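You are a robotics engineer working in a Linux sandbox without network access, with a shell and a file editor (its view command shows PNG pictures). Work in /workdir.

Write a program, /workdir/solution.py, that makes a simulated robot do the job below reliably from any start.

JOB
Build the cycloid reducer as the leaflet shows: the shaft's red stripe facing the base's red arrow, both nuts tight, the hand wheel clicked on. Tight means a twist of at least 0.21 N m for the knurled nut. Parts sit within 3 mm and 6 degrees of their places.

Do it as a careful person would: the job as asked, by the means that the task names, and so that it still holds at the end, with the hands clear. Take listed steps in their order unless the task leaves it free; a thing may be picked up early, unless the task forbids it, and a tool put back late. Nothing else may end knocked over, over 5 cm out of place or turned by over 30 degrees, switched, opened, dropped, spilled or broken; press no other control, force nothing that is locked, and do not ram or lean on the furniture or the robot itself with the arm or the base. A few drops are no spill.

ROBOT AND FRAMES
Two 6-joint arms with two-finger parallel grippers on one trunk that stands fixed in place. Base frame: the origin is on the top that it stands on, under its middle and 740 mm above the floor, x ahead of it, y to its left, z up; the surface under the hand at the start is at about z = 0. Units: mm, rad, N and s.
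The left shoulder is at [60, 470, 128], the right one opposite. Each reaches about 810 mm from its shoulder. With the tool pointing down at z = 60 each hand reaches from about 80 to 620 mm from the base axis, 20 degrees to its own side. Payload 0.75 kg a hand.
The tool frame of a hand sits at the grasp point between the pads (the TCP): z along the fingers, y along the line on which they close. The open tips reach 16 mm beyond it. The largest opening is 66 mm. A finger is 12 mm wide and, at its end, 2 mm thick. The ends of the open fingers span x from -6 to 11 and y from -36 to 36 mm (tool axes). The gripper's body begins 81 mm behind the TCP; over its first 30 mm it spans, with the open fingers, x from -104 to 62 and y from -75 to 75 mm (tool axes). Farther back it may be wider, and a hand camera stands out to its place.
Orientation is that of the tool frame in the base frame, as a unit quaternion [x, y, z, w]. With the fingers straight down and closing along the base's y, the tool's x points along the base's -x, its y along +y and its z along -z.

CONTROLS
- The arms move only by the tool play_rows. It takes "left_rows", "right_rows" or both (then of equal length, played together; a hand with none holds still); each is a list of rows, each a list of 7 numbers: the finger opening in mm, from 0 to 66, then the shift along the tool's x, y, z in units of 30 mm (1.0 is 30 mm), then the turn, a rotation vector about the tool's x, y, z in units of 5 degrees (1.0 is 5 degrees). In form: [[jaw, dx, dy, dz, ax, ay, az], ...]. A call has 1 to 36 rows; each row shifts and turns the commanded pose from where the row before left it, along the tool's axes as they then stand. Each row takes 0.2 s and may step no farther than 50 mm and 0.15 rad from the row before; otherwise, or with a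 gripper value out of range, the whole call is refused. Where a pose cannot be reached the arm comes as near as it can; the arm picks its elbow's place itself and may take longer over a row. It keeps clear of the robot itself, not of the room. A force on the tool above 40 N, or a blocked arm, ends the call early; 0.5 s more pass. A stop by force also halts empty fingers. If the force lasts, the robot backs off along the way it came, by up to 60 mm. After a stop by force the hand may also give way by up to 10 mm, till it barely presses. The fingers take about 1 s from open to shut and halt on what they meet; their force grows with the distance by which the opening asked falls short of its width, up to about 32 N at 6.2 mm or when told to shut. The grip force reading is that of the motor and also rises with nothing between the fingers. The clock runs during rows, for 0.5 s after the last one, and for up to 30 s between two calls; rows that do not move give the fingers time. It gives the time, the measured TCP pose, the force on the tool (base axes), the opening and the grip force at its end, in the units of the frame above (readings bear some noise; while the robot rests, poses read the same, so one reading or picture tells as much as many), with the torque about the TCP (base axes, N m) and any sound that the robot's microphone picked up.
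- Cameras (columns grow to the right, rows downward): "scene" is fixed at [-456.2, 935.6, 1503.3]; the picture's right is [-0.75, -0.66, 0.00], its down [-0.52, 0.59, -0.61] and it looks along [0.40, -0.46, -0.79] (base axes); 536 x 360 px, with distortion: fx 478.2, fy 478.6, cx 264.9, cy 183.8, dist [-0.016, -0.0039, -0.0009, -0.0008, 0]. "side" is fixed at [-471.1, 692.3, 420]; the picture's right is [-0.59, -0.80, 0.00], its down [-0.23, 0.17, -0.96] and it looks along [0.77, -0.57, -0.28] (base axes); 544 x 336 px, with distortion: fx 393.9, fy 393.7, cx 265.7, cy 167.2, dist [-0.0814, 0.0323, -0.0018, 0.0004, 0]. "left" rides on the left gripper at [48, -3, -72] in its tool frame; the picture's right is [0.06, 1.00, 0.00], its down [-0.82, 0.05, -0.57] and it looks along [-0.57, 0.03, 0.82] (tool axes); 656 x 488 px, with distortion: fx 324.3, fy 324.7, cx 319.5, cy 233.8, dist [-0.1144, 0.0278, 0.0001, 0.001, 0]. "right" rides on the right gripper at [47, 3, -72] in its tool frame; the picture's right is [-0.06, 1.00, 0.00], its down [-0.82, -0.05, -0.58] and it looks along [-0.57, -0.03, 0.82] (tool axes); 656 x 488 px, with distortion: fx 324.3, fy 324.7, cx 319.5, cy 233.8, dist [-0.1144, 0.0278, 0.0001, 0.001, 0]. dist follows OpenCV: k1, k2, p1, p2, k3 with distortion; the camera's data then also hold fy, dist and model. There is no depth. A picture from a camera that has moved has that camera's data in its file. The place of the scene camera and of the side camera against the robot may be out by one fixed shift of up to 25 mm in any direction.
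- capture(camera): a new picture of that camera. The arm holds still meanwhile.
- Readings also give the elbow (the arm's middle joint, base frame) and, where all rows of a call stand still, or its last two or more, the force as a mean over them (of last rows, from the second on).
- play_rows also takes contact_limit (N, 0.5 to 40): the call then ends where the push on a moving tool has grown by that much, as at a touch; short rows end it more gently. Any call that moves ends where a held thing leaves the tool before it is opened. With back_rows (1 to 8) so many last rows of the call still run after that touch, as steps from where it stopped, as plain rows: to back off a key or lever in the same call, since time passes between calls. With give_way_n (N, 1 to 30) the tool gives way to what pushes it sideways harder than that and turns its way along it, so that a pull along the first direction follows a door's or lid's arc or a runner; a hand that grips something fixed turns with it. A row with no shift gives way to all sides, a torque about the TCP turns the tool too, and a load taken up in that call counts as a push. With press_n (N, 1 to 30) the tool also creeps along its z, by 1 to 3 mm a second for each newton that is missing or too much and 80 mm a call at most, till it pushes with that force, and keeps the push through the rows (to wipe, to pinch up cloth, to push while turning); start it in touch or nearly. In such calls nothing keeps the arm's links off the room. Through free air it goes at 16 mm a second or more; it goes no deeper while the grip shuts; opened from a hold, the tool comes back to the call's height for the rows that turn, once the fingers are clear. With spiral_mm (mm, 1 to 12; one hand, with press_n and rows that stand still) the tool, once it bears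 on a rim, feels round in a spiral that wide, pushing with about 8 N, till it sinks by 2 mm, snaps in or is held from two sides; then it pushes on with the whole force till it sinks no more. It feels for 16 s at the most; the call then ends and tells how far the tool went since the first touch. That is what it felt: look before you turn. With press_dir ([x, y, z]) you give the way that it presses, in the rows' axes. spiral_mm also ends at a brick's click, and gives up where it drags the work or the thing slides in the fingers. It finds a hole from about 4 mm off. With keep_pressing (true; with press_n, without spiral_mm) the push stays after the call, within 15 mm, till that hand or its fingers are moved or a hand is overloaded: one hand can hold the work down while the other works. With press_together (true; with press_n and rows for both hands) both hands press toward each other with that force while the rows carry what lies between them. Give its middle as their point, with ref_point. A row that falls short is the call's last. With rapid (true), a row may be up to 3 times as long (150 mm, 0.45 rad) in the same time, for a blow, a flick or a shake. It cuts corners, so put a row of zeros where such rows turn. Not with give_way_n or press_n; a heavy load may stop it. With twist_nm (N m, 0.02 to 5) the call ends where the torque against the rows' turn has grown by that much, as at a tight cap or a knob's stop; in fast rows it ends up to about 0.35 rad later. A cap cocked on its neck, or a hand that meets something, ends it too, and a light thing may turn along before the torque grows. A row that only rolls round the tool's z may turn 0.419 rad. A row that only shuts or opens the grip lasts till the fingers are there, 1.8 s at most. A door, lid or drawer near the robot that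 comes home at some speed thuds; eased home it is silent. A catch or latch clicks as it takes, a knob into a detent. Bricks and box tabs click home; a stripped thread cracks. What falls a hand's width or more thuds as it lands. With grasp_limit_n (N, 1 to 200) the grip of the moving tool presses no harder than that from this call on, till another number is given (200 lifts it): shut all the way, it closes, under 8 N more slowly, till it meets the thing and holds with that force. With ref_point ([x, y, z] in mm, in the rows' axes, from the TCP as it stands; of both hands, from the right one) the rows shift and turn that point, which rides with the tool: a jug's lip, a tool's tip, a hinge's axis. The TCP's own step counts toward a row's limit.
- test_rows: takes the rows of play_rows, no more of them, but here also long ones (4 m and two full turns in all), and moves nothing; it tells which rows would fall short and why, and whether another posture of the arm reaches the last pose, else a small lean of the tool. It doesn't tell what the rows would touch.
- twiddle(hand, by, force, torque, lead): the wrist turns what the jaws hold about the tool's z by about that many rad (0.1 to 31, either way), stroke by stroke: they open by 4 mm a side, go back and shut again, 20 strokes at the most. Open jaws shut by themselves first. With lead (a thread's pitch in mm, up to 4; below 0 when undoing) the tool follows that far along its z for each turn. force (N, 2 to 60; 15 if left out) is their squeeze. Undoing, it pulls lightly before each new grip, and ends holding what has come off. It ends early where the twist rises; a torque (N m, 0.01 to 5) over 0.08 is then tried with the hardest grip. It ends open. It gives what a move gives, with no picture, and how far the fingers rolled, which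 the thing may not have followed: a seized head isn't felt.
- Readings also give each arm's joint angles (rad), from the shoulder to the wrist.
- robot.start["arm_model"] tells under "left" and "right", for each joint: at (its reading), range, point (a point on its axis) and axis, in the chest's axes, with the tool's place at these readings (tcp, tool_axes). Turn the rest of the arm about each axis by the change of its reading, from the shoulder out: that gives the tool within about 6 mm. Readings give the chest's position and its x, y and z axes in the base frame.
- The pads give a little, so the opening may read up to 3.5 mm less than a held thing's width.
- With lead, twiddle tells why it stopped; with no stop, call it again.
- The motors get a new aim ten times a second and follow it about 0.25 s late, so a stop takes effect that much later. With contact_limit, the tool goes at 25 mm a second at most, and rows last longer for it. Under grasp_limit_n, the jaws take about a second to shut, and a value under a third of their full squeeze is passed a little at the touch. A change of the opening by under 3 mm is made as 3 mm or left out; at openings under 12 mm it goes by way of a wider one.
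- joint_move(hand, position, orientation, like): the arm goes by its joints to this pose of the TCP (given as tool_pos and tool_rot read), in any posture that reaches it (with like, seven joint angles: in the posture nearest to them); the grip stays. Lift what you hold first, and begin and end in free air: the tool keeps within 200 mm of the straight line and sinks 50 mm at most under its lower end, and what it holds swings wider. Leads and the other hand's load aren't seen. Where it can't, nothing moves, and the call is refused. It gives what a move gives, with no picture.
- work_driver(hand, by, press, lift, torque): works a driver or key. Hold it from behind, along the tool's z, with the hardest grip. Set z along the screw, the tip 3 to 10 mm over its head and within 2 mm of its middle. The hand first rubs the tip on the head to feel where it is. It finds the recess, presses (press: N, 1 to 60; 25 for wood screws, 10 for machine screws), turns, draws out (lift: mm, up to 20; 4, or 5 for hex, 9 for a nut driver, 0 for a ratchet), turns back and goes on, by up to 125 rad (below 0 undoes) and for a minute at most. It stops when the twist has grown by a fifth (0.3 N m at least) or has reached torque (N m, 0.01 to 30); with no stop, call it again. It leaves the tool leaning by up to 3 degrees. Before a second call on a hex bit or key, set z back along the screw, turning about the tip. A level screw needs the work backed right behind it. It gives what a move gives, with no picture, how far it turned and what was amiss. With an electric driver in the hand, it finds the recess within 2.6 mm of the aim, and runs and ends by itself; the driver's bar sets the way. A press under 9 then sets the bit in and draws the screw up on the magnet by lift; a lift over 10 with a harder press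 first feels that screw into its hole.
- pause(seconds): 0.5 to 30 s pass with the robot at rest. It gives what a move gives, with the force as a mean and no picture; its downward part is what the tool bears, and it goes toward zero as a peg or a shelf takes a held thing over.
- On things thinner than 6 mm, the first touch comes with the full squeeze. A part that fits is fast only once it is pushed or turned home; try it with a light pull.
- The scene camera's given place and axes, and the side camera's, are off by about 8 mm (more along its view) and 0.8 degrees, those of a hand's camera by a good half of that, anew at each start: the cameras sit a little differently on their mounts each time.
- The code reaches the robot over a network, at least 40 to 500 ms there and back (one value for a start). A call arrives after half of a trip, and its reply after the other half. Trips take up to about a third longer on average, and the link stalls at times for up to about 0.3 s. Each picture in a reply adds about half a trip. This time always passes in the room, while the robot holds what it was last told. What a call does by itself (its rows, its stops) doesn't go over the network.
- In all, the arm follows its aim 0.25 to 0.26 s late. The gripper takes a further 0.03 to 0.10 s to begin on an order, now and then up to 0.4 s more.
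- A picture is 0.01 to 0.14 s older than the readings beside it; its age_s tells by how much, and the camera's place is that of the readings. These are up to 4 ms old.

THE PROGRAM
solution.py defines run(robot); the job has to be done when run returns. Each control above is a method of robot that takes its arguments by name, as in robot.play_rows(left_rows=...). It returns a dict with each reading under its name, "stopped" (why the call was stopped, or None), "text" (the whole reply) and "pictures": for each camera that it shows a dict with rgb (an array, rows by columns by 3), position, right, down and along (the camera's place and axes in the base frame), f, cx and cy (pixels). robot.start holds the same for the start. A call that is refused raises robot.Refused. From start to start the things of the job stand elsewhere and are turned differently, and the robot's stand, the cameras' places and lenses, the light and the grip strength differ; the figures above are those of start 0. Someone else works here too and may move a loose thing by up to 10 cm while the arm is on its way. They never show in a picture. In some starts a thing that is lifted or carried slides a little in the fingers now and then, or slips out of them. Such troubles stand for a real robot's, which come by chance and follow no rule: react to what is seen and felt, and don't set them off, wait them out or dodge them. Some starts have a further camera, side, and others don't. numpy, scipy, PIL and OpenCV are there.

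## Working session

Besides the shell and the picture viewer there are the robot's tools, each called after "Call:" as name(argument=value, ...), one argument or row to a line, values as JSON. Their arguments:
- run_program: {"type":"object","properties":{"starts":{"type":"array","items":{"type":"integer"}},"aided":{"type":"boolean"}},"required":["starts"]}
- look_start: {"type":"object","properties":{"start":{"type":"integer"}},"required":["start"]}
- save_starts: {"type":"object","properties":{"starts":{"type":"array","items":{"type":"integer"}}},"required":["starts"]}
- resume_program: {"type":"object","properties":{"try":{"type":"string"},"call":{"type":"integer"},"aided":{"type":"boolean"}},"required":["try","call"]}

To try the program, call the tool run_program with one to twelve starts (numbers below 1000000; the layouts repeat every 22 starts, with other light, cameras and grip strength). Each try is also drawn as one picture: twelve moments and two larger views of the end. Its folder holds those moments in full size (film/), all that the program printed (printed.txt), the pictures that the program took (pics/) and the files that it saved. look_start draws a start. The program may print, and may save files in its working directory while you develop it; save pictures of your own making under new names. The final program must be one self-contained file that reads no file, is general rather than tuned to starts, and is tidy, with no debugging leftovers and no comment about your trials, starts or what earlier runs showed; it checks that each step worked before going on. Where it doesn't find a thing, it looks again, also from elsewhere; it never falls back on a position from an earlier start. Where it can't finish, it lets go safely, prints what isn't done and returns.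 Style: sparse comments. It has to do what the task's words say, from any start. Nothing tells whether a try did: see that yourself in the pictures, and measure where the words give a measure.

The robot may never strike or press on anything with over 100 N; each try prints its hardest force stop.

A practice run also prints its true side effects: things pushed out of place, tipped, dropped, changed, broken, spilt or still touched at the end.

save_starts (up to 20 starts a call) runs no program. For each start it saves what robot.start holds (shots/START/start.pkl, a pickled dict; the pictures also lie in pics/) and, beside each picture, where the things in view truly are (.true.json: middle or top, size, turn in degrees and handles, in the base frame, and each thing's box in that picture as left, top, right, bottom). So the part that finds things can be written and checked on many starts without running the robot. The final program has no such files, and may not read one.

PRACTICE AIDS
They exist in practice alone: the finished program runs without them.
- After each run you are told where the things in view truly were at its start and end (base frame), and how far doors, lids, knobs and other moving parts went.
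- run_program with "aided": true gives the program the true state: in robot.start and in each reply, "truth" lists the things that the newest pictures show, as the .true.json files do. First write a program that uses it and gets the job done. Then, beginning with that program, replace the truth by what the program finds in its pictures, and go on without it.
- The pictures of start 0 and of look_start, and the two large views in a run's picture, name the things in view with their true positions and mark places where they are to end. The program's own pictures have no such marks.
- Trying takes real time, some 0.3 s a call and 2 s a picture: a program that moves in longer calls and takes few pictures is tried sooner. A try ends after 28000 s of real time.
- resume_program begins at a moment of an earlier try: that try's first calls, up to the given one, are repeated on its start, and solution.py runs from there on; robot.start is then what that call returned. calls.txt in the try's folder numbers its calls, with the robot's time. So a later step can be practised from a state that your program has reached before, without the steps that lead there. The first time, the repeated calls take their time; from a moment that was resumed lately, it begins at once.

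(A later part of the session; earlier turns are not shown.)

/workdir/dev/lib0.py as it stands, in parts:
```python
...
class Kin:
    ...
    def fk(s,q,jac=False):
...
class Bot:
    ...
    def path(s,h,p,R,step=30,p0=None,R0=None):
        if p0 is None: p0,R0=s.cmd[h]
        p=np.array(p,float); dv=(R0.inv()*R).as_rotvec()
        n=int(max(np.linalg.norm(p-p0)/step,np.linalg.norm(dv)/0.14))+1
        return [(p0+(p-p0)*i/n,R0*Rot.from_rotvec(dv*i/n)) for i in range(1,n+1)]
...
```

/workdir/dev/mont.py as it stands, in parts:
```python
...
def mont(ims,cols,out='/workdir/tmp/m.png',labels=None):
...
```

```bash
cd /workdir; cat dev/basem.py; cat dev/mont.py; cat tmp/b.py; cat tmp/c.py; cat solution.py
```

```text
from vis0 import *
G=dict(Rp=49.5,rp=4,zp=50.8,rs=6,zs=33.7,ro=20,ri=15.4,zr=20,zri=20,Rs=80,rst=4,zst=86.8,ya=-54,wa=10,hy1=72,hy2=72,zt=12,zb=0,hx=100)
def base_all(eye,g=G):
    E=[];C=[]
    for k in range(8):
        c=g['Rp']*np.array([np.cos(k*np.pi/4),np.sin(k*np.pi/4)])
        E+=[ring(g['rp'],g['zp'],c,14,1,tag=1),ring(g['rs'],g['zs'],c,16,1,tag=2)]
        C+=[(*c,g['rp'],g['zs'],g['zp']),(*c,g['rs'],12,g['zs'])]
    E+=[ring(g['ro'],g['zr'],n=48,pol=1,tag=3),ring(g['ri'],g['zri'],n=40,pol=-1,tag=4)]
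    for s in(-1,1):
        c=np.array([s*g['Rs'],0]); E+=[ring(g['rst'],g['zst'],c,14,0,tag=5)]; C+=[(*c,g['rst'],12,87)]
    Q=[(g['hx']*a,g['hy1'] if b>0 else -g['hy2']) for a,b in((1,1),(-1,1),(-1,-1),(1,-1))]
    for i in range(4):
        a,b=Q[i],Q[(i+1)%4]; out=np.array([(0,1),(-1,0),(0,-1),(1,0)][i]); near=eye[:2]@out>(66,100,78,100)[i]
        z=g['zb'] if near else g['zt']
        E+=[line([*a,z],[*b,z],[0,0,z],30,0,tag=9 if near else 7)]
    for s in(-1,1): E+=[line([0,g['ya'],g['zt']],[s*g['wa'],-70,g['zt']],[0,-66,12],8,0,tag=8)]
    E=np.vstack(E)
    return E,seen(E[:,:3],eye,C)
def base_edges(eye,g=G):
    E,m=base_all(eye,g); return E[m]
def rough_fingers(v,gap=66):
    h=gap/2*3.55
    for s in(-1,1):
        P=np.array([(328+s*(h-25),140),(328+s*(h-25),200),(328+s*(h+50),488),(328+s*400,488),(328+s*400,250)])
        cv2.fillPoly(v.hidden,[P.astype(np.int32)],1)
def refine_shape(views,Ts,allf,g,keys,reaches,prior=None,free=np.ones(6)):
    for reach in reaches:
        HH=np.eye(len(keys))*0.5; bb=np.zeros(len(keys)); blocks=[]; stat=[]
        for v,T in zip(views,Ts):
            eye=inv(T)[:3,3]; E,m=allf(eye,g); m=np.flatnonzero(m)
            idx,uv,n,w=match(v,E[m],T,reach); idx=m[idx]
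            res=lambda T,X:((v.project(apply(T,X))-uv)*n).sum(1)
            r=res(T,E[idx,:3])
            Jp=np.array([(res(T@twist(0.01*e),E[idx,:3])-r)/0.01 for e in np.eye(6)]).T*free
            Jg=np.array([(res(T,allf(eye,{**g,k:g[k]+0.01})[0][idx,:3])-r)/0.01 for k in keys]).T
            W=w/(1+(r/max(0.7,reach*0.4))**2)**2
            A=np.linalg.inv((Jp.T*W)@Jp+0.05*np.eye(6)); Bm=(Jp.T*W)@Jg; bp=(Jp.T*W)@r
            HH+=(Jg.T*W)@Jg-Bm.T@A@Bm; bb+=(Jg.T*W)@r-Bm.T@A@bp; blocks.append((A,Bm,bp)); stat.append(np.c_[E[idx,10],(abs(r)<0.8)&(w>0.3)])
        dg=-np.linalg.solve(HH,bb)
        for k,d in zip(keys,dg): g[k]+=d
        for i,(A,Bm,bp) in enumerate(blocks): Ts[i]=Ts[i]@twist(-A@(bp+Bm@dg))
    stat=np.vstack(stat)
    print({k:round(float(x),2) for k,x in g.items()},{int(t):round(float(stat[stat[:,0]==t,1].mean()),2) for t in np.unique(stat[:,0])})
import cv2, numpy as np, pickle, sys
def mont(ims,cols,out='/workdir/tmp/m.png',labels=None):
    h=max(i.shape[0] for i in ims); w=max(i.shape[1] for i in ims)
    rows=(len(ims)+cols-1)//cols
    M=np.zeros((rows*h,cols*w,3),np.uint8)
    for k,i in enumerate(ims):
        i=np.ascontiguousarray(i)
        if labels: cv2.putText(i,str(labels[k]),(4,14),0,0.5,(0,255,255),1)
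        M[k//cols*h:k//cols*h+i.shape[0],k%cols*w:k%cols*w+i.shape[1]]=i
    cv2.imwrite(out,M)
import sys; sys.path.insert(0,'dev')
from basem import *
from lib0 import Kin
import pickle
from scipy.optimize import least_squares
np.set_printoptions(precision=2,suppress=True,linewidth=200)
out=pickle.load(open('tmp/basefits2.pkl','rb'))
def grav(k,q):
    p,R,J,A,P=k.fk(q,True)
    pts=[(1,(P[1]+P[2])/2,0.8),(2,P[2]*.6+P[4]*.4,0.8),(4,P[4]*.7+p*.3,0.9)]
    t=np.zeros(6)
    for last,c,m in pts:
        for j in range(last+1+(last==4)): t[j]+=A[j]@np.cross(c-P[j],[0,0,-9.81*m])/1000
    return t
for st in (12,19,2):
    d=pickle.load(open(f'runs/007_start{st}/log.pkl','rb'))
    b=d['start']['truth'][0]; B0=frame([*b['centre'][:2],0],rz(b['yaw']))@frame([0,6,0])
    for h in('left','right'):
        k=Kin(d['start'],h)
        O=[o for o in out if o['st']==st and o['hand']==h and o['score']>0.75]
        O=[o for o in O if o['tag']=='base']+[o for o in O if o['tag']=='same'][:2]
        Ms=[]
        for o in O:
            l=d['log'][o['i']]; o['C']=View(l['pic']).T; r=l['r']
            Tt=frame(r[h+'_tool_pos'],Rot.from_quat(r[h+'_tool_rot']).as_matrix()); Ms.append(inv(Tt)@o['C'])
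        M=frame(np.mean([m[:3,3] for m in Ms],0),Rot.from_matrix([m[:3,:3] for m in Ms]).mean().as_matrix())
        for o in O:
            Tt=o['C']@inv(M); q=np.array(d['log'][o['i']]['r'][h+'_joint angles'])[Kin.J]
            o['q']=k.ik(Tt[:3,3],Tt[:3,:3],q); o['g']=grav(k,o['q'])
        Mf=pickle.load(open('tmp/mounts.pkl','rb'))[(st,h)]
        def errs(x):
            E=[]
            for o in O:
                q=o['q']+np.radians(x[:6]+x[6:12]*o['g'])
                C=frame(*k.fk(q))@Mf@twist(x[12:18])
                E.append(untwist(inv(o['T'])@inv(C)@B0@twist(x[18:24])))
            return np.array(E)
        for name,sg in (('off',[2]*6+[1e-3]*6+[.3,.3,.3,.15,.15,.15]+[.4,.4,1e-3,1e-3,1e-3,.3]),('flex',[2]*6+[1e-3,.3,.3,2,2,1e-3]+[.3,.3,.3,.15,.15,.15]+[.4,.4,1e-3,1e-3,1e-3,.3]),('free',[2]*6+[1e-3,.3,.3,2,2,1e-3]+[3,3,3,.15,.15,.15]+[.4,.4,2,1e-3,1e-3,.3])):
            sg=np.array(sg)
            r=least_squares(lambda x:np.r_[(errs(x*sg)/[.3,.3,.3,.1,.1,.1]).ravel(),x],np.zeros(24)); x=r.x*sg
            print(st,h,name,'rms',errs(x).std(0),'off',x[:6],'flex',x[7:11],'mount',Mf[:3,:3]@x[12:15],x[15:18],x[20].round(1))
import sys; sys.path.insert(0,'dev')
from basem import *
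from mont import *
np.set_printoptions(precision=2,suppress=True,linewidth=200)
sets=pickle.load(open('tmp/sets.pkl','rb'))
v=sets[0]['obs'][0][0]; M=sets[0]['M']@twist([-2.7,-1.1,7.5,-.38,-.71,-.38])
def atz(uv,z,s,gap):
    d=M[:3,:3]@v.rays([uv])[0]; P=M[:3,3]+d*(z-M[2,3])/d[2]; P[1]=s*P[1]-gap/2; return P
def aty(uv,y):
    d=M[:3,:3]@v.rays([uv])[0]; return M[:3,3]+d*(y-M[1,3])/d[1]
print(aty((152,372),-34),aty((502,372),34))
for z in(0,-10,-20): print(atz((90,195),z,-1,66),atz((600,223),z,1,66))
g=dict(ax=8.45,ay=0.4,az=21.4,ex=8.4,ey=2.2,ez=21.4,bx=-.5,by=0.3,bz=20,cx=14.5,cy=14,cz=-5,dx=-9,dy=1,dz=-20)
g.update(zip(('cx','cy','cz'),atz((90,195),-5,-1,66))); P=aty((152,372),-34); g.update(dx=P[0],dz=P[2])
def fing(gap,g):
    E=[]
    for s in(-1,1):
        P={k:np.array([g[k+'x'],s*(gap/2+g[k+'y']),g[k+'z']]) for k in 'abcde'}
        ins=(P['a']+P['c']+P['d'])/3
        E+=[line(P['e']*.95+.05*P['c'],P['c'],ins,30,-1,1),line(P['a']*.85+.15*P['b'],P['b']*.9+.1*P['a'],ins,10,-1,2),line(P['b']*.97+.03*P['d'],P['d'],ins,30,-1,3)]
    return np.vstack(E)
keys=[k for k in g if k not in('cz','dz')]
SG=np.array([3,3,5,.3,.3,.3])
def initial(s):
    v,gap=s['obs'][0]; best=None
    for dz in(-8,0,8):
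      for dx in (-4,0,4):
        for dy in(-4,0,4):
            f=fit(v,lambda e:fing(gap,g),lambda x:inv(s['M']@twist(x)),SG,(14,10,6,4,3,2),[dx,dy,dz,0,0,0])
            if f and(best is None or f['score']>best['score']): best=f
            if best and best['score']>0.9: break
    s['x']=best['x']; s['score']=best['score']
def joint(sets,reaches):
    for reach in reaches:
        HH=np.eye(len(keys))*0.3; bb=np.zeros(len(keys)); blocks=[]
        for s in sets:
            A=np.diag(1/SG**2); bp=s['x']/SG**2; Bm=np.zeros((6,len(keys))); sc=[]
            pose=lambda x:inv(s['M']@twist(x))
            for v,gap in s['obs']:
                E=fing(gap,g); idx,uv,n,w=match(v,E,pose(s['x']),reach)
                res=lambda T,X:((v.project(apply(T,X))-uv)*n).sum(1)
                r=res(pose(s['x']),E[idx,:3]); sc.append(((abs(r)<.8)&(w>.3)).mean())
                Jp=np.array([(res(pose(s['x']+0.01*e),E[idx,:3])-r)/0.01 for e in np.eye(6)]).T
                Jg=np.array([(res(pose(s['x']),fing(gap,{**g,k:g[k]+0.01})[idx,:3])-r)/0.01 for k in keys]).T
                W=w/(1+(r/max(0.7,reach*0.4))**2)**2
                A=A+(Jp.T*W)@Jp; Bm+=(Jp.T*W)@Jg; bp=bp+(Jp.T*W)@r; HH+=(Jg.T*W)@Jg; bb+=(Jg.T*W)@r
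            A=np.linalg.inv(A); HH-=Bm.T@A@Bm; bb-=Bm.T@A@bp; blocks.append((A,Bm,bp)); s['score']=np.mean(sc)
        dg=-np.linalg.solve(HH,bb)
        for k,d in zip(keys,dg): g[k]+=d
        for s,(A,Bm,bp) in zip(sets,blocks): s['x']=s['x']-A@(bp+Bm@dg)
    print({k:round(float(x),2) for k,x in g.items()}); print(np.array([s['score'] for s in sets]))
sets[0]['x']=np.array([-2.7,-1.1,7.5,-.38,-.71,-.38]); joint(sets[:1],(10,8,8,6,4,3,2))
for s in sets[1:6]: initial(s)
joint(sets[:6],(4,3,3,2,2,2))
for s in sets[6:]: initial(s)
joint(sets,(4,3,3,2,2,2,2,2))
X=np.array([s['x'] for s in sets]); print(X[:6]); print(X.mean(0),X.std(0),abs(X).max(0))
ims=[draw(s['obs'][k][0],fing(s['obs'][k][1],g),inv(s['M']@twist(s['x'])),1) for s,k in((sets[0],0),(sets[1],4),(sets[3],1),(sets[5],3),(sets[10],0),(sets[21],0))]
mont(ims,3)
print(X[0::2].mean(0),X[1::2].mean(0))
pickle.dump({s['name']:s['M']@twist(s['x']) for s in sets},open('tmp/mounts.pkl','wb'))
import sys; sys.path.insert(0,'/workdir/dev')
from lib0 import *
def run(robot):
    b=Bot(robot); b.verbose=False
    rng=np.random.default_rng(1)
    B=np.array(robot.start['truth'][0]['centre']); B[2]=30
    home={'left':[250,380,260],'right':[250,-380,260]}
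    b.go('right',home['right'],down()); b.go('left',home['left'],down())
    for h,sg in (('left',1),('right',-1)):
        k=Kin(robot.start,h)
        for jaw in (66,50,36,24,14,0,66):
            b.play(h,[b.cmd[h]]*6,jaw); b.shot(h,'jaw')
        for x,y,z,yaw,t in [(120,250,250,-60,0),(300,230,250,0,0),(400,400,250,0,0),(380,150,200,-30,0),(200,200,160,-30,0),(330,330,160,20,0)]:
            b.go(h,[x,sg*y,z],down(sg*yaw,t-10)); b.shot(h,'wide')
        n=0
        while n<22:
            R=down(-sg*rng.uniform(-20,110),rng.uniform(-25,15))*Rot.from_euler('x',rng.uniform(-15,15),degrees=True)
            d=rng.uniform(190,330)
            v=np.array([rng.uniform(-0.4,0.1),rng.uniform(-.3,.3),1.]); v/=np.linalg.norm(v)
            p=B-R.apply(np.array([48,0,-72])+v*d)
            if p[2]<140 or np.hypot(p[0],p[1])<170 or p[0]>380 or np.linalg.norm(p[:2]-[60,sg*470])>560: continue
            n+=1
            r=b.go(h,p,R)
            e=np.linalg.norm(b.meas(h)[0]-p)
            if e>18: print('SHORT',e,[l for l in r['text'].split('\n') if not l.startswith(('left_','right_','chest'))]); b.cmd[h]=b.meas(h)
            b.shot(h,'base')
        P=B+[0,0,100]
        b.go(h,P+[0,0,50],down(-sg*30))
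        for dlt in ([0,0,25],[20,0,0],[-20,0,0],[0,20,0],[0,-20,0],[0,0,-15]):
            b.go(h,P+dlt); b.go(h,P); b.shot(h,'same')
        for a in ([8,0,0],[-8,0,0],[0,8,0],[0,-8,0],[0,0,8],[0,0,-8]):
            b.go(h,P,down(-sg*30)*Rot.from_rotvec(np.radians(a))); b.go(h,P,down(-sg*30)); b.shot(h,'same')
        b.go(h,P+[0,0,100])
        b.go(h,home[h],down())
    b.save()
```

View /workdir/start0/pics/000_scene.png

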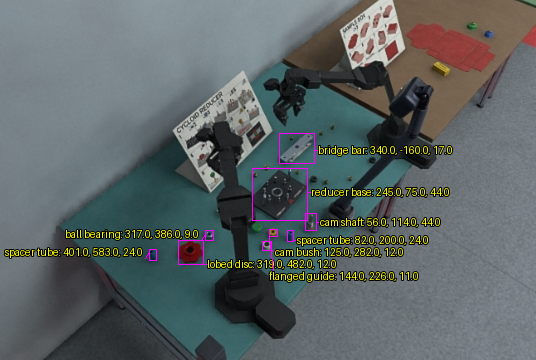

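```bash
cd /workdir; ls pics start0 start0/pics shots/0 shots/0/pics runs/006_start8 | head -60; python3 -c "
import pickle
for s in (0,8):
    d=pickle.load(open(f'shots/{s}/start.pkl','rb'))
    print([k for k in d])
    for t in d['truth']: print(t)
"
```

```text
pics:

runs/006_start8:
calls.txt
film
film.png
log.pkl
pics
printed.txt
solution.py

shots/0:
pics
start.pkl

shots/0/pics:
000_left.json
000_left.png
000_left.true.json
000_right.json
000_right.png
000_right.true.json
000_scene.json
000_scene.png
000_scene.true.json
000_side.json
000_side.png
000_side.true.json

start0:
pics

start0/pics:
000_left.json
000_left.png
000_right.json
000_right.png
000_scene.json
000_scene.png
000_side.json
000_side.png
['stopped', 'text', 'time_s', 'left_tool_pos', 'left_tool_rot', 'left_force', 'left_wrist_torque', 'left_finger_gap', 'left_grip_force', 'left_joint angles', 'left_elbow', 'right_tool_pos', 'right_tool_rot', 'right_force', 'right_wrist_torque', 'right_finger_gap', 'right_grip_force', 'right_joint angles', 'right_elbow', 'chest position', 'chest axes', 'pictures', 'arm_model']Traceback (most recent call last):
  File "<string>", line 6, in <module>
    for t in d['truth']: print(t)
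             ~^^^^^^^^^
KeyError: 'truth'
```

```bash
cd /workdir; cat shots/0/pics/000_scene.true.json | head -50; python3 -c "
import pickle,sys
sys.path.insert(0,'dev')
from mont import *
d=pickle.load(open('runs/006_start8/log.pkl','rb'))
S=[l for l in d['log'] if l['kind']=='shot']
print([(i,l['hand'][0],l['tag']) for i,l in enumerate(S)])
"
```

```text
{"time_s": 0.0, "things": [{"name": "reducer base", "centre": [245.0, 75.0, 44.0], "size": [200.0, 144.0, 88.0], "yaw": -87.0, "tilt": 0, "foot_top_z": [0.0, 88.0], "box": [252, 168, 307, 220]}, {"name": "ball bearing", "centre": [317.0, 386.0, 9.0], "size": [30.0, 30.0, 18.0], "yaw": 80.0, "tilt": 0, "foot_top_z": [0.0, 18.0], "box": [205, 230, 213, 240]}, {"name": "cam shaft", "centre": [56.0, 114.0, 44.0], "size": [38.0, 38.0, 88.0], "yaw": -124.0, "tilt": 0, "foot_top_z": [0.0, 88.0], "box": [305, 213, 316, 230]}, {"name": "brass roller", "centre": [139.0, -97.0, 9.0], "size": [14.0, 14.0, 18.0], "yaw": 129.0, "tilt": 0, "foot_top_z": [0.0, 18.0]}, {"name": "brass roller", "centre": [316.0, -300.0, 9.0], "size": [14.0, 14.0, 18.0], "yaw": 64.0, "tilt": 0, "foot_top_z": [0.0, 18.0]}, {"name": "brass roller", "centre": [378.0, 63.0, 9.0], "size": [14.0, 14.0, 18.0], "yaw": 167.0, "tilt": 0, "foot_top_z": [0.0, 18.0]}, {"name": "brass roller", "centre": [368.0, 4.0, 9.0], "size": [14.0, 14.0, 18.0], "yaw": 36.0, "tilt": 0, "foot_top_z": [0.0, 18.0]}, {"name": "brass roller", "centre": [396.0, -192.0, 9.0], "size": [14.0, 14.0, 18.0], "yaw": -10.0, "tilt": 0, "foot_top_z": [0.0, 18.0]}, {"name": "brass roller", "centre": [300.0, -362.0, 9.0], "size": [14.0, 14.0, 18.0], "yaw": 3.0, "tilt": 0, "foot_top_z": [0.0, 18.0]}, {"name": "brass roller", "centre": [258.0, -61.0, 9.0], "size": [14.0, 14.0, 18.0], "yaw": -60.0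, "tilt": 0, "foot_top_z": [0.0, 18.0]}, {"name": "cam bush", "centre": [125.0, 282.0, 12.0], "size": [28.0, 28.0, 24.0], "yaw": -38.0, "tilt": 0, "foot_top_z": [0.0, 24.0], "box": [262, 241, 271, 250]}, {"name": "lobed disc", "centre": [319.0, 482.0, 12.0], "size": [89.0, 88.0, 24.0], "yaw": -30.0, "tilt": 0, "foot_top_z": [0.0, 24.0], "box": [178, 240, 203, 264]}, {"name": "spacer tube", "centre": [82.0, 200.0, 24.0], "size": [18.0, 18.0, 48.0], "yaw": -163.0, "tilt": 0, "foot_top_z": [0.0, 48.0], "box": [287, 230, 293, 241]}, {"name": "spacer tube", "centre": [401.0, 583.0, 24.0], "size": [18.0, 18.0, 48.0], "yaw": 25.0, "tilt": 0, "foot_top_z": [0.0, 48.0], "box": [149, 249, 156, 260]}, {"name": "bridge bar", "centre": [340.0, -160.0, 17.0], "size": [188.0, 36.0, 10.0], "yaw": -90.0, "tilt": 0, "foot_top_z": [12.0, 22.0], "box": [279, 133, 314, 163]}, {"name": "flanged guide", "centre": [144.0, 226.0, 11.0], "size": [28.0, 28.0, 22.0], "yaw": 115.0, "tilt": 0, "foot_top_z": [0.0, 22.0], "box": [269, 229, 277, 236]}]}[(0, 'l', 'guide high'), (1, 'l', 'guide low'), (2, 'l', 'guide side'), (3, 'l', 'shaft high'), (4, 'l', 'shaft low'), (5, 'l', 'shaft side'), (6, 'l', 'bearing high'), (7, 'l', 'bearing low'), (8, 'l', 'bearing side'), (9, 'l', 'block high'), (10, 'l', 'block low'), (11, 'l', 'block side'), (12, 'l', 'disc high'), (13, 'l', 'disc low'), (14, 'l', 'disc side'), (15, 'l', 'bush high'), (16, 'l', 'bush low'), (17, 'l', 'bush side'), (18, 'l', 'tube high'), (19, 'l', 'tube low'), (20, 'l', 'tube side'), (21, 'l', 'wheel high'), (22, 'l', 'wheel low'), (23, 'l', 'base high'), (24, 'l', 'base low'), (25, 'l', 'base side'), (26, 'r', 'nut1 high'), (27, 'r', 'nut1 low'), (28, 'r', 'nut1 side'), (29, 'r', 'bar high'), (30, 'r', 'bar low'), (31, 'r', 'bar side'),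 (32, 'r', 'roller high'), (33, 'r', 'roller low'), (34, 'r', 'roller side'), (35, 'r', 'base high'), (36, 'r', 'base low'), (37, 'r', 'base side')]
```

```bash
cd /workdir; python3 -c "
import json,glob
for s in range(22):
    T={}
    for f in glob.glob(f'shots/{s}/pics/*.true.json'):
        j=json.load(open(f))
        L=j if isinstance(j,list) else j.get('things',j)
        for t in L:
            c=t.get('centre') or t.get('top')
            T[(t['name'],tuple(c))]=t
    print(s,' '.join(f\"{k[0].split()[-1][:4]}({k[1][0]:.0f},{k[1][1]:.0f}\"+(f\";{t['yaw']:.0f}\" if k[0].split()[-1] in('base','shaft') else '')+')' for k,t in sorted(T.items())))
"
```

```text
0 bear(317,386) roll(139,-97) roll(258,-61) roll(300,-362) roll(316,-300) roll(368,4) roll(378,63) roll(396,-192) bar(340,-160) bush(125,282) shaf(56,114;-124) guid(144,226) disc(319,482) base(245,75;-87) tube(82,200) tube(401,583)
1 bear(199,-38) roll(74,-194) roll(134,-260) roll(176,-631) roll(191,-361) roll(237,-371) roll(279,-573) roll(429,-307) roll(484,-353) bar(340,-360) bush(146,324) shaf(147,33;1) disc(373,175) base(354,-163;-176) tube(162,233) tube(250,238)
2 bear(57,-116) roll(21,-313) roll(117,-212) roll(147,112) roll(166,-82) roll(186,167) roll(331,-509) roll(425,-106) roll(434,-266) bar(335,-260) bush(91,66) shaf(422,157;-94) disc(268,337) base(292,-16;-80) tube(135,-137) tube(486,373)
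3 bear(80,316) roll(51,-256) roll(105,-207) roll(190,-444) roll(193,-114) roll(223,-379) roll(228,-254) roll(343,-142) roll(357,-322) bar(290,-210) bush(-9,90) shaf(135,175;-113) disc(390,254) base(253,28;18) tube(107,-108) tube(290,309)
4 bear(398,-46) roll(104,-169) roll(112,-229) roll(175,-363) roll(230,-303) roll(267,-350) roll(342,-14) roll(393,-231) roll(498,-436) bar(340,-360) bush(393,-100) shaf(440,145;169) disc(39,231) base(250,-145;180) tube(274,103) tube(284,261)
5 bear(62,299) roll(154,-326) roll(187,-415) roll(192,-223) roll(273,-383) roll(273,-279) roll(281,124) roll(390,-224) roll(419,-110) bar(340,-310) bush(254,65) shaf(372,168;-73) disc(80,174) base(232,-76;95) tube(398,-75) tube(448,413)
6 bear(127,241) roll(110,-203) roll(190,-440) roll(236,-252) roll(286,-221) roll(295,-581) roll(423,-415) roll(453,-186) roll(487,-159) bar(340,-360) bush(470,-107) shaf(91,-43;-166) disc(149,131) base(280,-76;112) tube(201,217) tube(399,176)
7 bear(196,97) roll(87,-140) roll(142,-186) roll(182,-516) roll(272,-290) roll(278,17) roll(319,-517) roll(411,-382) roll(423,-325) bar(340,-360) bush(112,121) shaf(444,141;139) disc(371,331) base(276,-126;-80) tube(197,202) tube(440,-118)
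8 bear(346,49) roll(64,-77) roll(123,-250) roll(132,-207) roll(186,-269) roll(233,-156) roll(324,-13) roll(362,-291) roll(407,-141) bar(290,-210) bush(129,259) shaf(360,118;70) disc(237,369) base(179,25;-90) tube(-44,144) tube(190,166)
9 bear(68,319) roll(68,-139) roll(79,-354) roll(103,-1) roll(132,-208) roll(153,-260) roll(167,174) roll(259,-105) roll(426,52) bar(340,-160) bush(152,-69) shaf(300,312;-71) disc(410,446) base(270,97;-94) tube(123,235) tube(205,342)
10 bear(157,300) roll(67,26) roll(74,-260) roll(133,91) roll(141,-268) roll(173,39) roll(287,-371) roll(423,-94) roll(434,78) bar(340,-160) bush(293,451) shaf(267,283;2) disc(517,288) base(290,86;-80) tube(68,327) tube(297,509)
11 bear(253,326) roll(24,-101) roll(71,-245) roll(162,46) roll(187,-175) roll(232,-240) roll(285,-278) roll(435,6) roll(448,39) bar(340,-160) bush(449,99) shaf(375,335;-175) disc(521,317) base(303,91;-77) tube(174,161) tube(294,455)
12 bear(121,-53) roll(-13,-93) roll(31,-65) roll(149,-172) roll(278,-359) roll(289,-415) roll(358,-45) roll(385,6) roll(436,-242) bar(340,-260) bush(177,313) shaf(377,94;-85) disc(270,288) base(249,-6;-86) tube(94,71) tube(220,366)
13 bear(270,265) roll(138,173) roll(149,-142) roll(192,-45) roll(277,-39) roll(286,-265) roll(311,-300) roll(402,-128) roll(434,-94) bar(340,-160) bush(154,282) shaf(55,212;0) disc(283,376) base(272,94;-97) tube(337,468) tube(429,351)
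14 bear(452,93) roll(71,-61) roll(128,-235) roll(137,-305) roll(170,-133) roll(175,-346) roll(260,-98) roll(377,41) roll(416,-301) bar(340,-160) bush(110,335) shaf(-8,330;-105) disc(254,574) base(190,116;-123) tube(45,203) tube(280,295)
15 bear(371,72) roll(-8,-336) roll(69,-51) roll(162,-367) roll(202,-293) roll(206,103) roll(261,-439) roll(315,-462) roll(361,-110) bar(340,-260) bush(191,-205) shaf(271,239;91) disc(74,229) base(238,-35;91) tube(214,195) tube(305,398)
16 bear(93,166) roll(101,49) roll(155,-244) roll(183,-360) roll(225,-423) roll(263,-149) roll(292,-536) roll(326,-445) roll(417,-52) bar(340,-260) bush(200,-134) shaf(244,447;158) disc(403,303) base(246,16;-90) tube(384,74) tube(422,19)
17 bear(143,24) roll(59,-346) roll(86,-13) roll(116,-278) roll(261,-502) roll(270,-466) roll(385,-256) roll(405,-134) roll(409,-206) bar(340,-360) bush(512,159) shaf(425,265;114) disc(309,176) base(283,-125;-95) tube(98,102) tube(144,163)
18 bear(440,149) roll(59,-318) roll(162,17) roll(190,-259) roll(216,125) roll(221,-58) roll(246,-507) roll(268,-338) roll(435,-172) bar(340,-260) bush(284,393) shaf(82,331;-21) disc(356,295) base(345,-23;-73) tube(215,-113) tube(222,412)
19 bear(382,-16) roll(85,-194) roll(162,-372) roll(173,-192) roll(214,-421) roll(222,-150) roll(224,-244) roll(411,-303) roll(461,-157) bar(340,-260) bush(53,123) shaf(390,266;-62) disc(290,358) base(263,-16;-90) tube(94,-14) tube(378,92)
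20 bear(451,-96) roll(61,-124) roll(131,-90) roll(175,-478) roll(256,-471) roll(266,-405) roll(384,-440) roll(395,-112) roll(440,-381) bar(340,-360) bush(441,28) shaf(409,-35;84) disc(324,415) base(278,-92;-95) tube(163,-28) tube(450,95)
21 bear(114,-237) roll(176,-218) roll(210,-488) roll(252,-411) roll(262,-278) roll(277,-533) roll(436,-478) roll(468,-131) roll(480,-372) bar(340,-360) bush(173,132) shaf(370,168;1) disc(227,386) base(316,-99;-56) tube(248,176) tube(280,51)
```

```bash
cd /workdir; python3 -c "
import pickle,sys
sys.path.insert(0,'dev')
from mont import *
d=pickle.load(open('runs/006_start8/log.pkl','rb'))
S=[l for l in d['log'] if l['kind']=='shot']
ims=[S[i]['pic']['rgb'][:,:,::-1] for i in (3,5,23,24,25,29)]
mont(ims,3)
ims=[cv2.resize(S[i]['pic']['rgb'][0:260,200:460,::-1],None,fx=1.5,fy=1.5) for i in (1,2,7,8,10,11,13,14,16,17,19,20,22,27,28)]
mont(ims,5,'tmp/m2.png')
"
```

```text
(no output)
```

View /workdir/tmp/m.png

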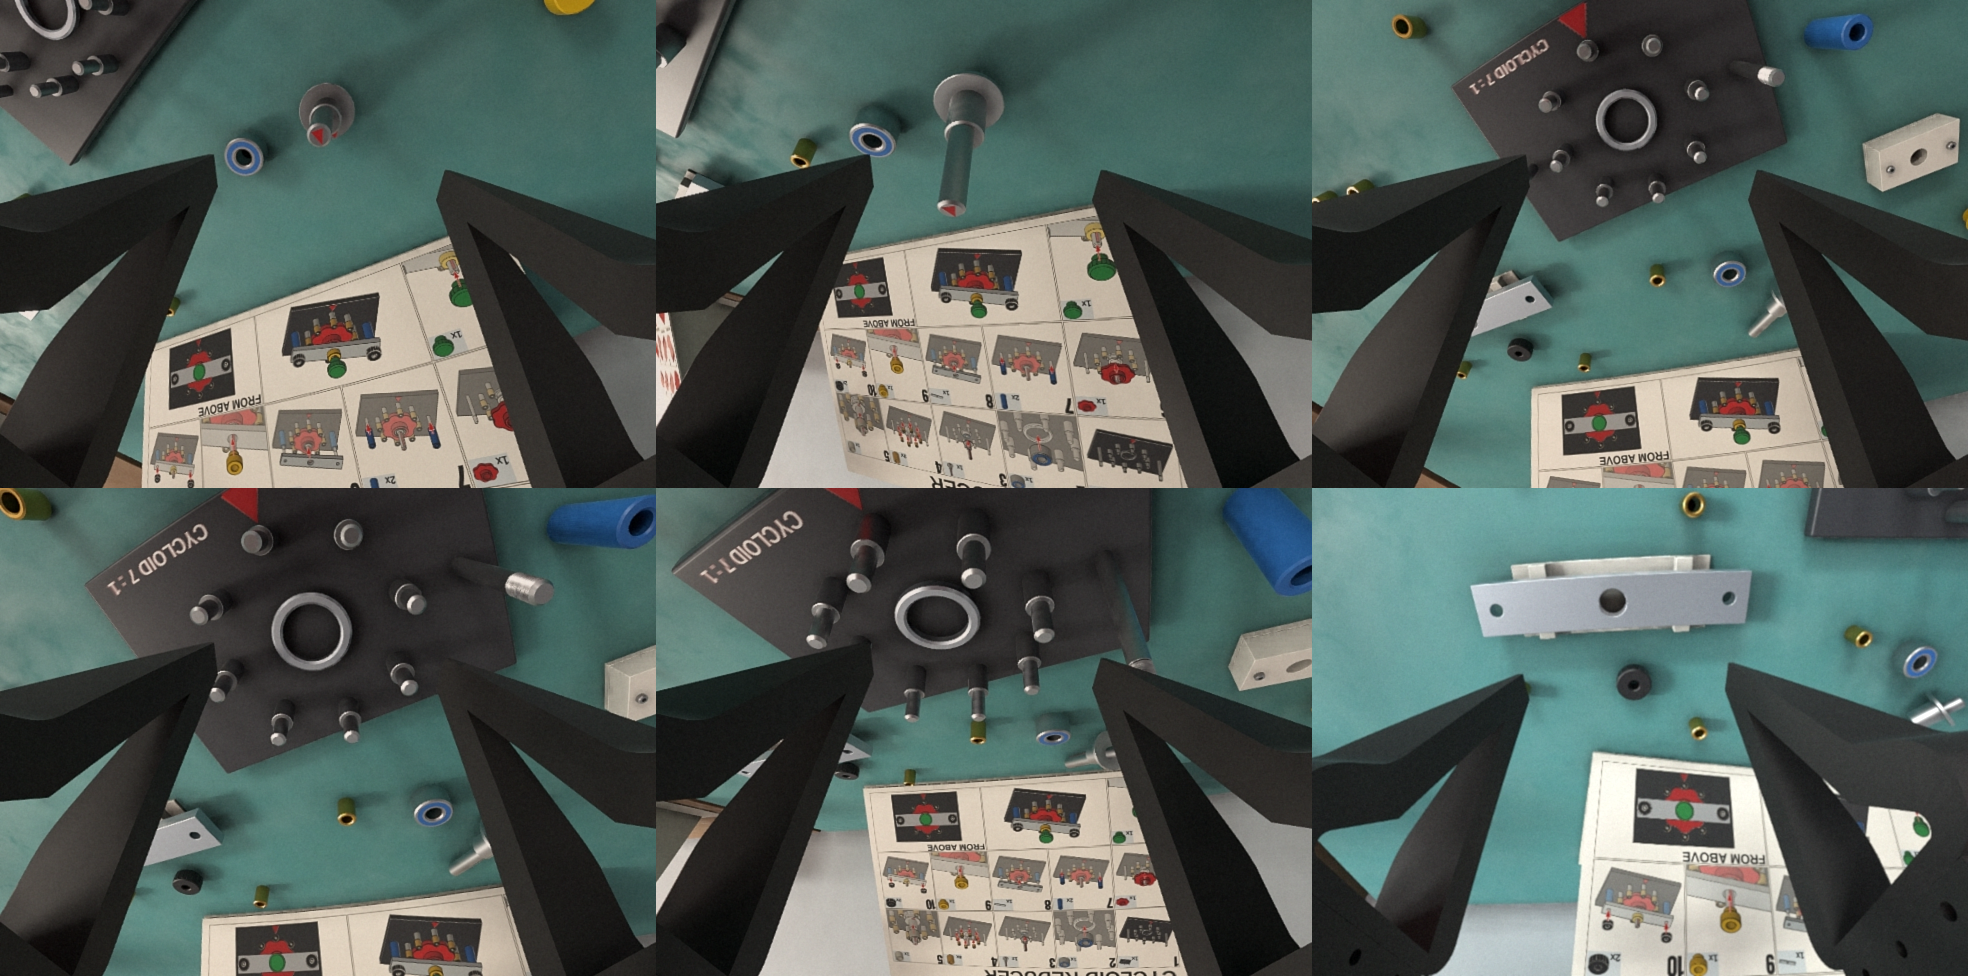

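View /workdir/tmp/m2.png

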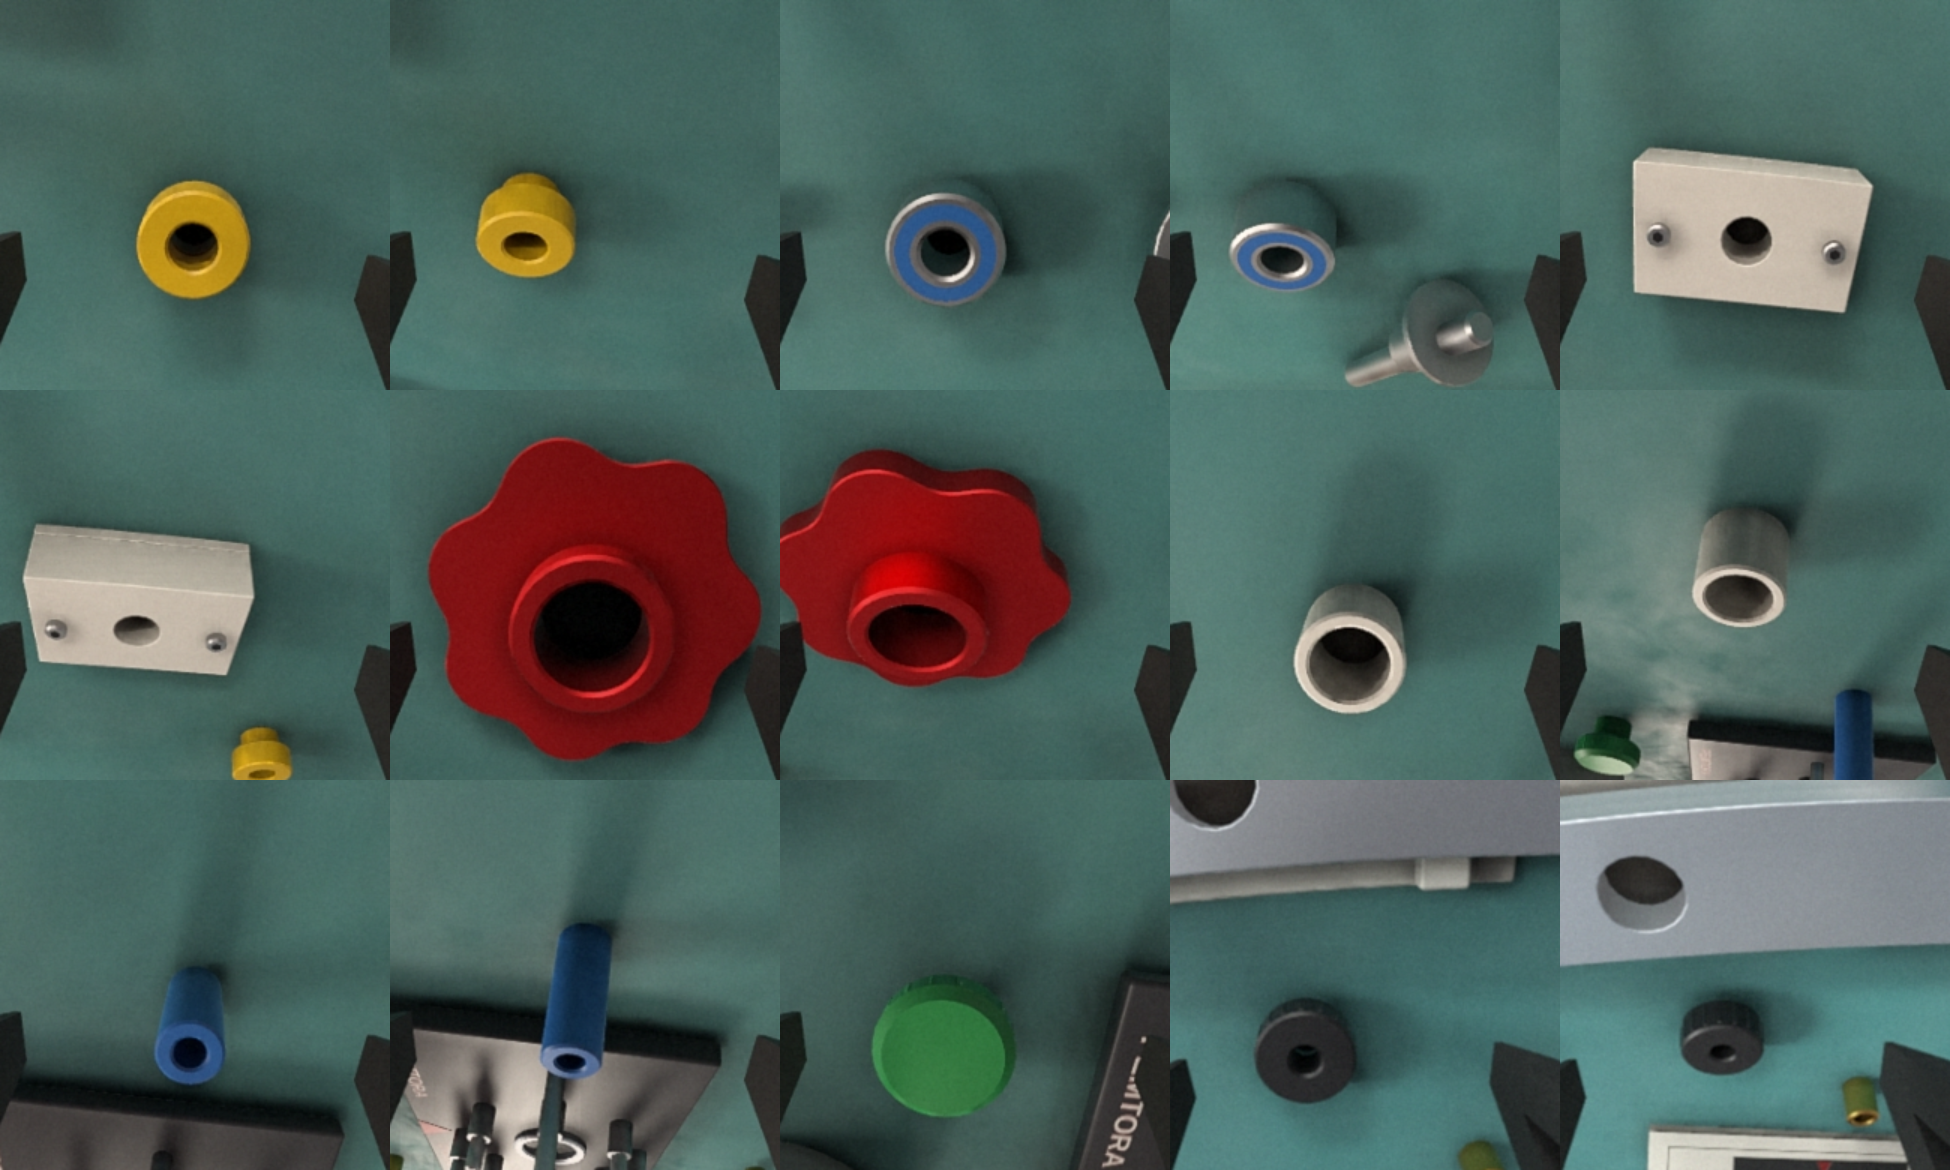

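```bash
cd /workdir; python3 -c "
import pickle,sys
sys.path.insert(0,'dev')
from lib0 import *
np.set_printoptions(precision=4,suppress=True,linewidth=200)
for s in (0,5):
  d=pickle.load(open(f'shots/{s}/start.pkl','rb'))
  if s==0: print(d['arm_model']['left']); print(d['text'][:1500])
  print(d['chest position'],d['chest axes'])
  for h in('left','right'):
    k=Kin(d,h); p,R,J,A,P=k.fk(np.zeros(6),True); print(p,R.ravel()); print(np.c_[A,P])
"
```

```text
{'at': [0.68557, 0.0363, 0.0, 1.49173, 0.00122, 1.6249, 0.6833], 'range': [[-3.05433, 3.05433], [-1.81514, 1.22173], [0.0, 0.0], [0.03491, 3.10669], [-3.05433, 3.05433], [-1.8326, 2.19911], [-3.05433, 3.05433]], 'point': [[60.0, 470.0, -48.0], [60.0, 470.0, 0.0], [60.0, 470.0, 0.0], [114.5, 425.4, 297.7], [269.2, 298.9, 306.2], [346.5, 235.7, 310.5], [345.5, 236.3, 205.7]], 'axis': [[0.0, 0.0, -1.0], [0.6331, 0.7741, 0.0], [0.0, 0.0, 0.0], [0.6331, 0.7741, 0.0], [-0.7734, 0.6325, -0.0427], [0.6331, 0.7741, -0.0012], [0.0095, -0.0063, 0.9999]], 'slides': [False, False, False, False, False, False, False], 'tcp': [344.7, 236.9, 110.7], 'tool_axes': [[-1.0, 0.0015, 0.0087], [0.0016, 1.0, 0.0063], [-0.0087, 0.0063, -0.9999]]}
time_s: 0.0
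left_tool_pos: [344.6, 237.0, 238.9]
left_tool_rot: [0.001, 1.0, 0.004, -0.004]
left_force: [0.1, 0.2, -0.8]
left_wrist_torque: [-0.02, -0.04, 0.0]
left_finger_gap: 66.0
left_grip_force: 0.1
left_joint angles: [0.686, 0.037, 0.0, 1.492, 0.002, 1.625, 0.682]
left_elbow: [114.0, 425.0, 426.1]
right_tool_pos: [340.5, -98.2, 237.3]
right_tool_rot: [-0.001, 1.0, -0.005, -0.004]
right_force: [0.9, -0.6, 0.0]
right_wrist_torque: [-0.02, 0.02, 0.02]
right_finger_gap: 66.0
right_grip_force: 0.0
right_joint angles: [0.925, 0.408, 0.0, 0.972, -0.002, 1.775, 0.922]
right_elbow: [165.2, -330.9, 380.1]
chest position: [-0.2, -0.1, 128.2]
chest axes: [[1.0, 0.0004, 0.0], [-0.0004, 1.0, 0.0], [0.0, 0.0, 1.0]]
[-0.2, -0.1, 128.2] [[1.0, 0.0004, 0.0], [-0.0004, 1.0, 0.0], [0.0, 0.0, 1.0]]
[119.4604 469.9887 927.8279] [ 1.      0.0006 -0.0008 -0.0006  1.      0.0001  0.0008 -0.0001  1.    ]
[[  0.       0.      -1.      60.     470.      80.    ]
 [ -0.       1.       0.      60.     470.     128.    ]
 [ -0.       1.       0.     119.5725 469.9813 428.0597]
 [ -0.0001  -0.      -1.     119.624  469.9982 628.0761]
 [ -0.0001   1.      -0.0001 119.5967 470.0137 728.0162]
 [ -0.      -0.0001  -1.     119.5624 469.9762 832.8227]]
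[ 119.4241 -469.9854  927.7255] [ 1.     -0.0007 -0.0009  0.0007  1.     -0.0001  0.0009  0.      1.    ]
[[   0.        0.        1.       60.     -470.       80.    ]
 [  -0.0001    1.        0.       60.     -470.      128.    ]
 [  -0.0001    1.       -0.      119.5352 -470.045   428.0627]
 [  -0.0002   -0.        1.      119.5153 -469.9817  628.0073]
 [  -0.        1.        0.0001  119.5111 -469.99    728.0092]
 [  -0.       -0.        1.      119.5026 -470.0454  832.7184]]
[-0.2, -0.1, 128.0] [[1.0, 0.0, 0.0], [0.0, 1.0, 0.0], [0.0, 0.0, 1.0]]
[119.4598 470.0317 927.8573] [ 1.      0.0009 -0.0008 -0.0009  1.     -0.      0.0008  0.      1.    ]
[[  0.       0.      -1.      60.     470.      80.    ]
 [  0.0001   1.       0.      60.     470.     128.    ]
 [  0.0001   1.      -0.     119.5603 469.9773 428.076 ]
 [ -0.      -0.0001  -1.     119.5523 470.0456 628.0435]
 [  0.0001   1.      -0.     119.5508 470.0098 728.0376]
 [  0.       0.      -1.     119.568  470.0082 832.8484]]
[ 119.3264 -470.0555  927.9059] [ 1.     -0.0008 -0.0009  0.0008  1.     -0.      0.0009  0.      1.    ]
[[   0.        0.        1.       60.     -470.       80.    ]
 [   0.        1.        0.       60.     -470.      128.    ]
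 [   0.        1.       -0.      119.468  -469.9921  428.0585]
 [  -0.0001    0.        1.      119.5441 -469.9878  628.1101]
 [   0.        1.        0.      119.4672 -469.9677  728.0976]
 [  -0.0001   -0.        1.      119.4221 -469.9927  832.9018]]
```

```bash
cd /workdir; python3 -c "
import pickle,sys
sys.path.insert(0,'dev')
from mont import *
ims=[];lab=[]
for s in range(22):
  d=pickle.load(open(f'shots/{s}/start.pkl','rb'))
  if 'side' in d['pictures']: ims.append(d['pictures']['side']['rgb'][:,:,::-1]); lab.append(s)
mont(ims[:9],3,labels=lab)
"
```

```text
(no output)
```

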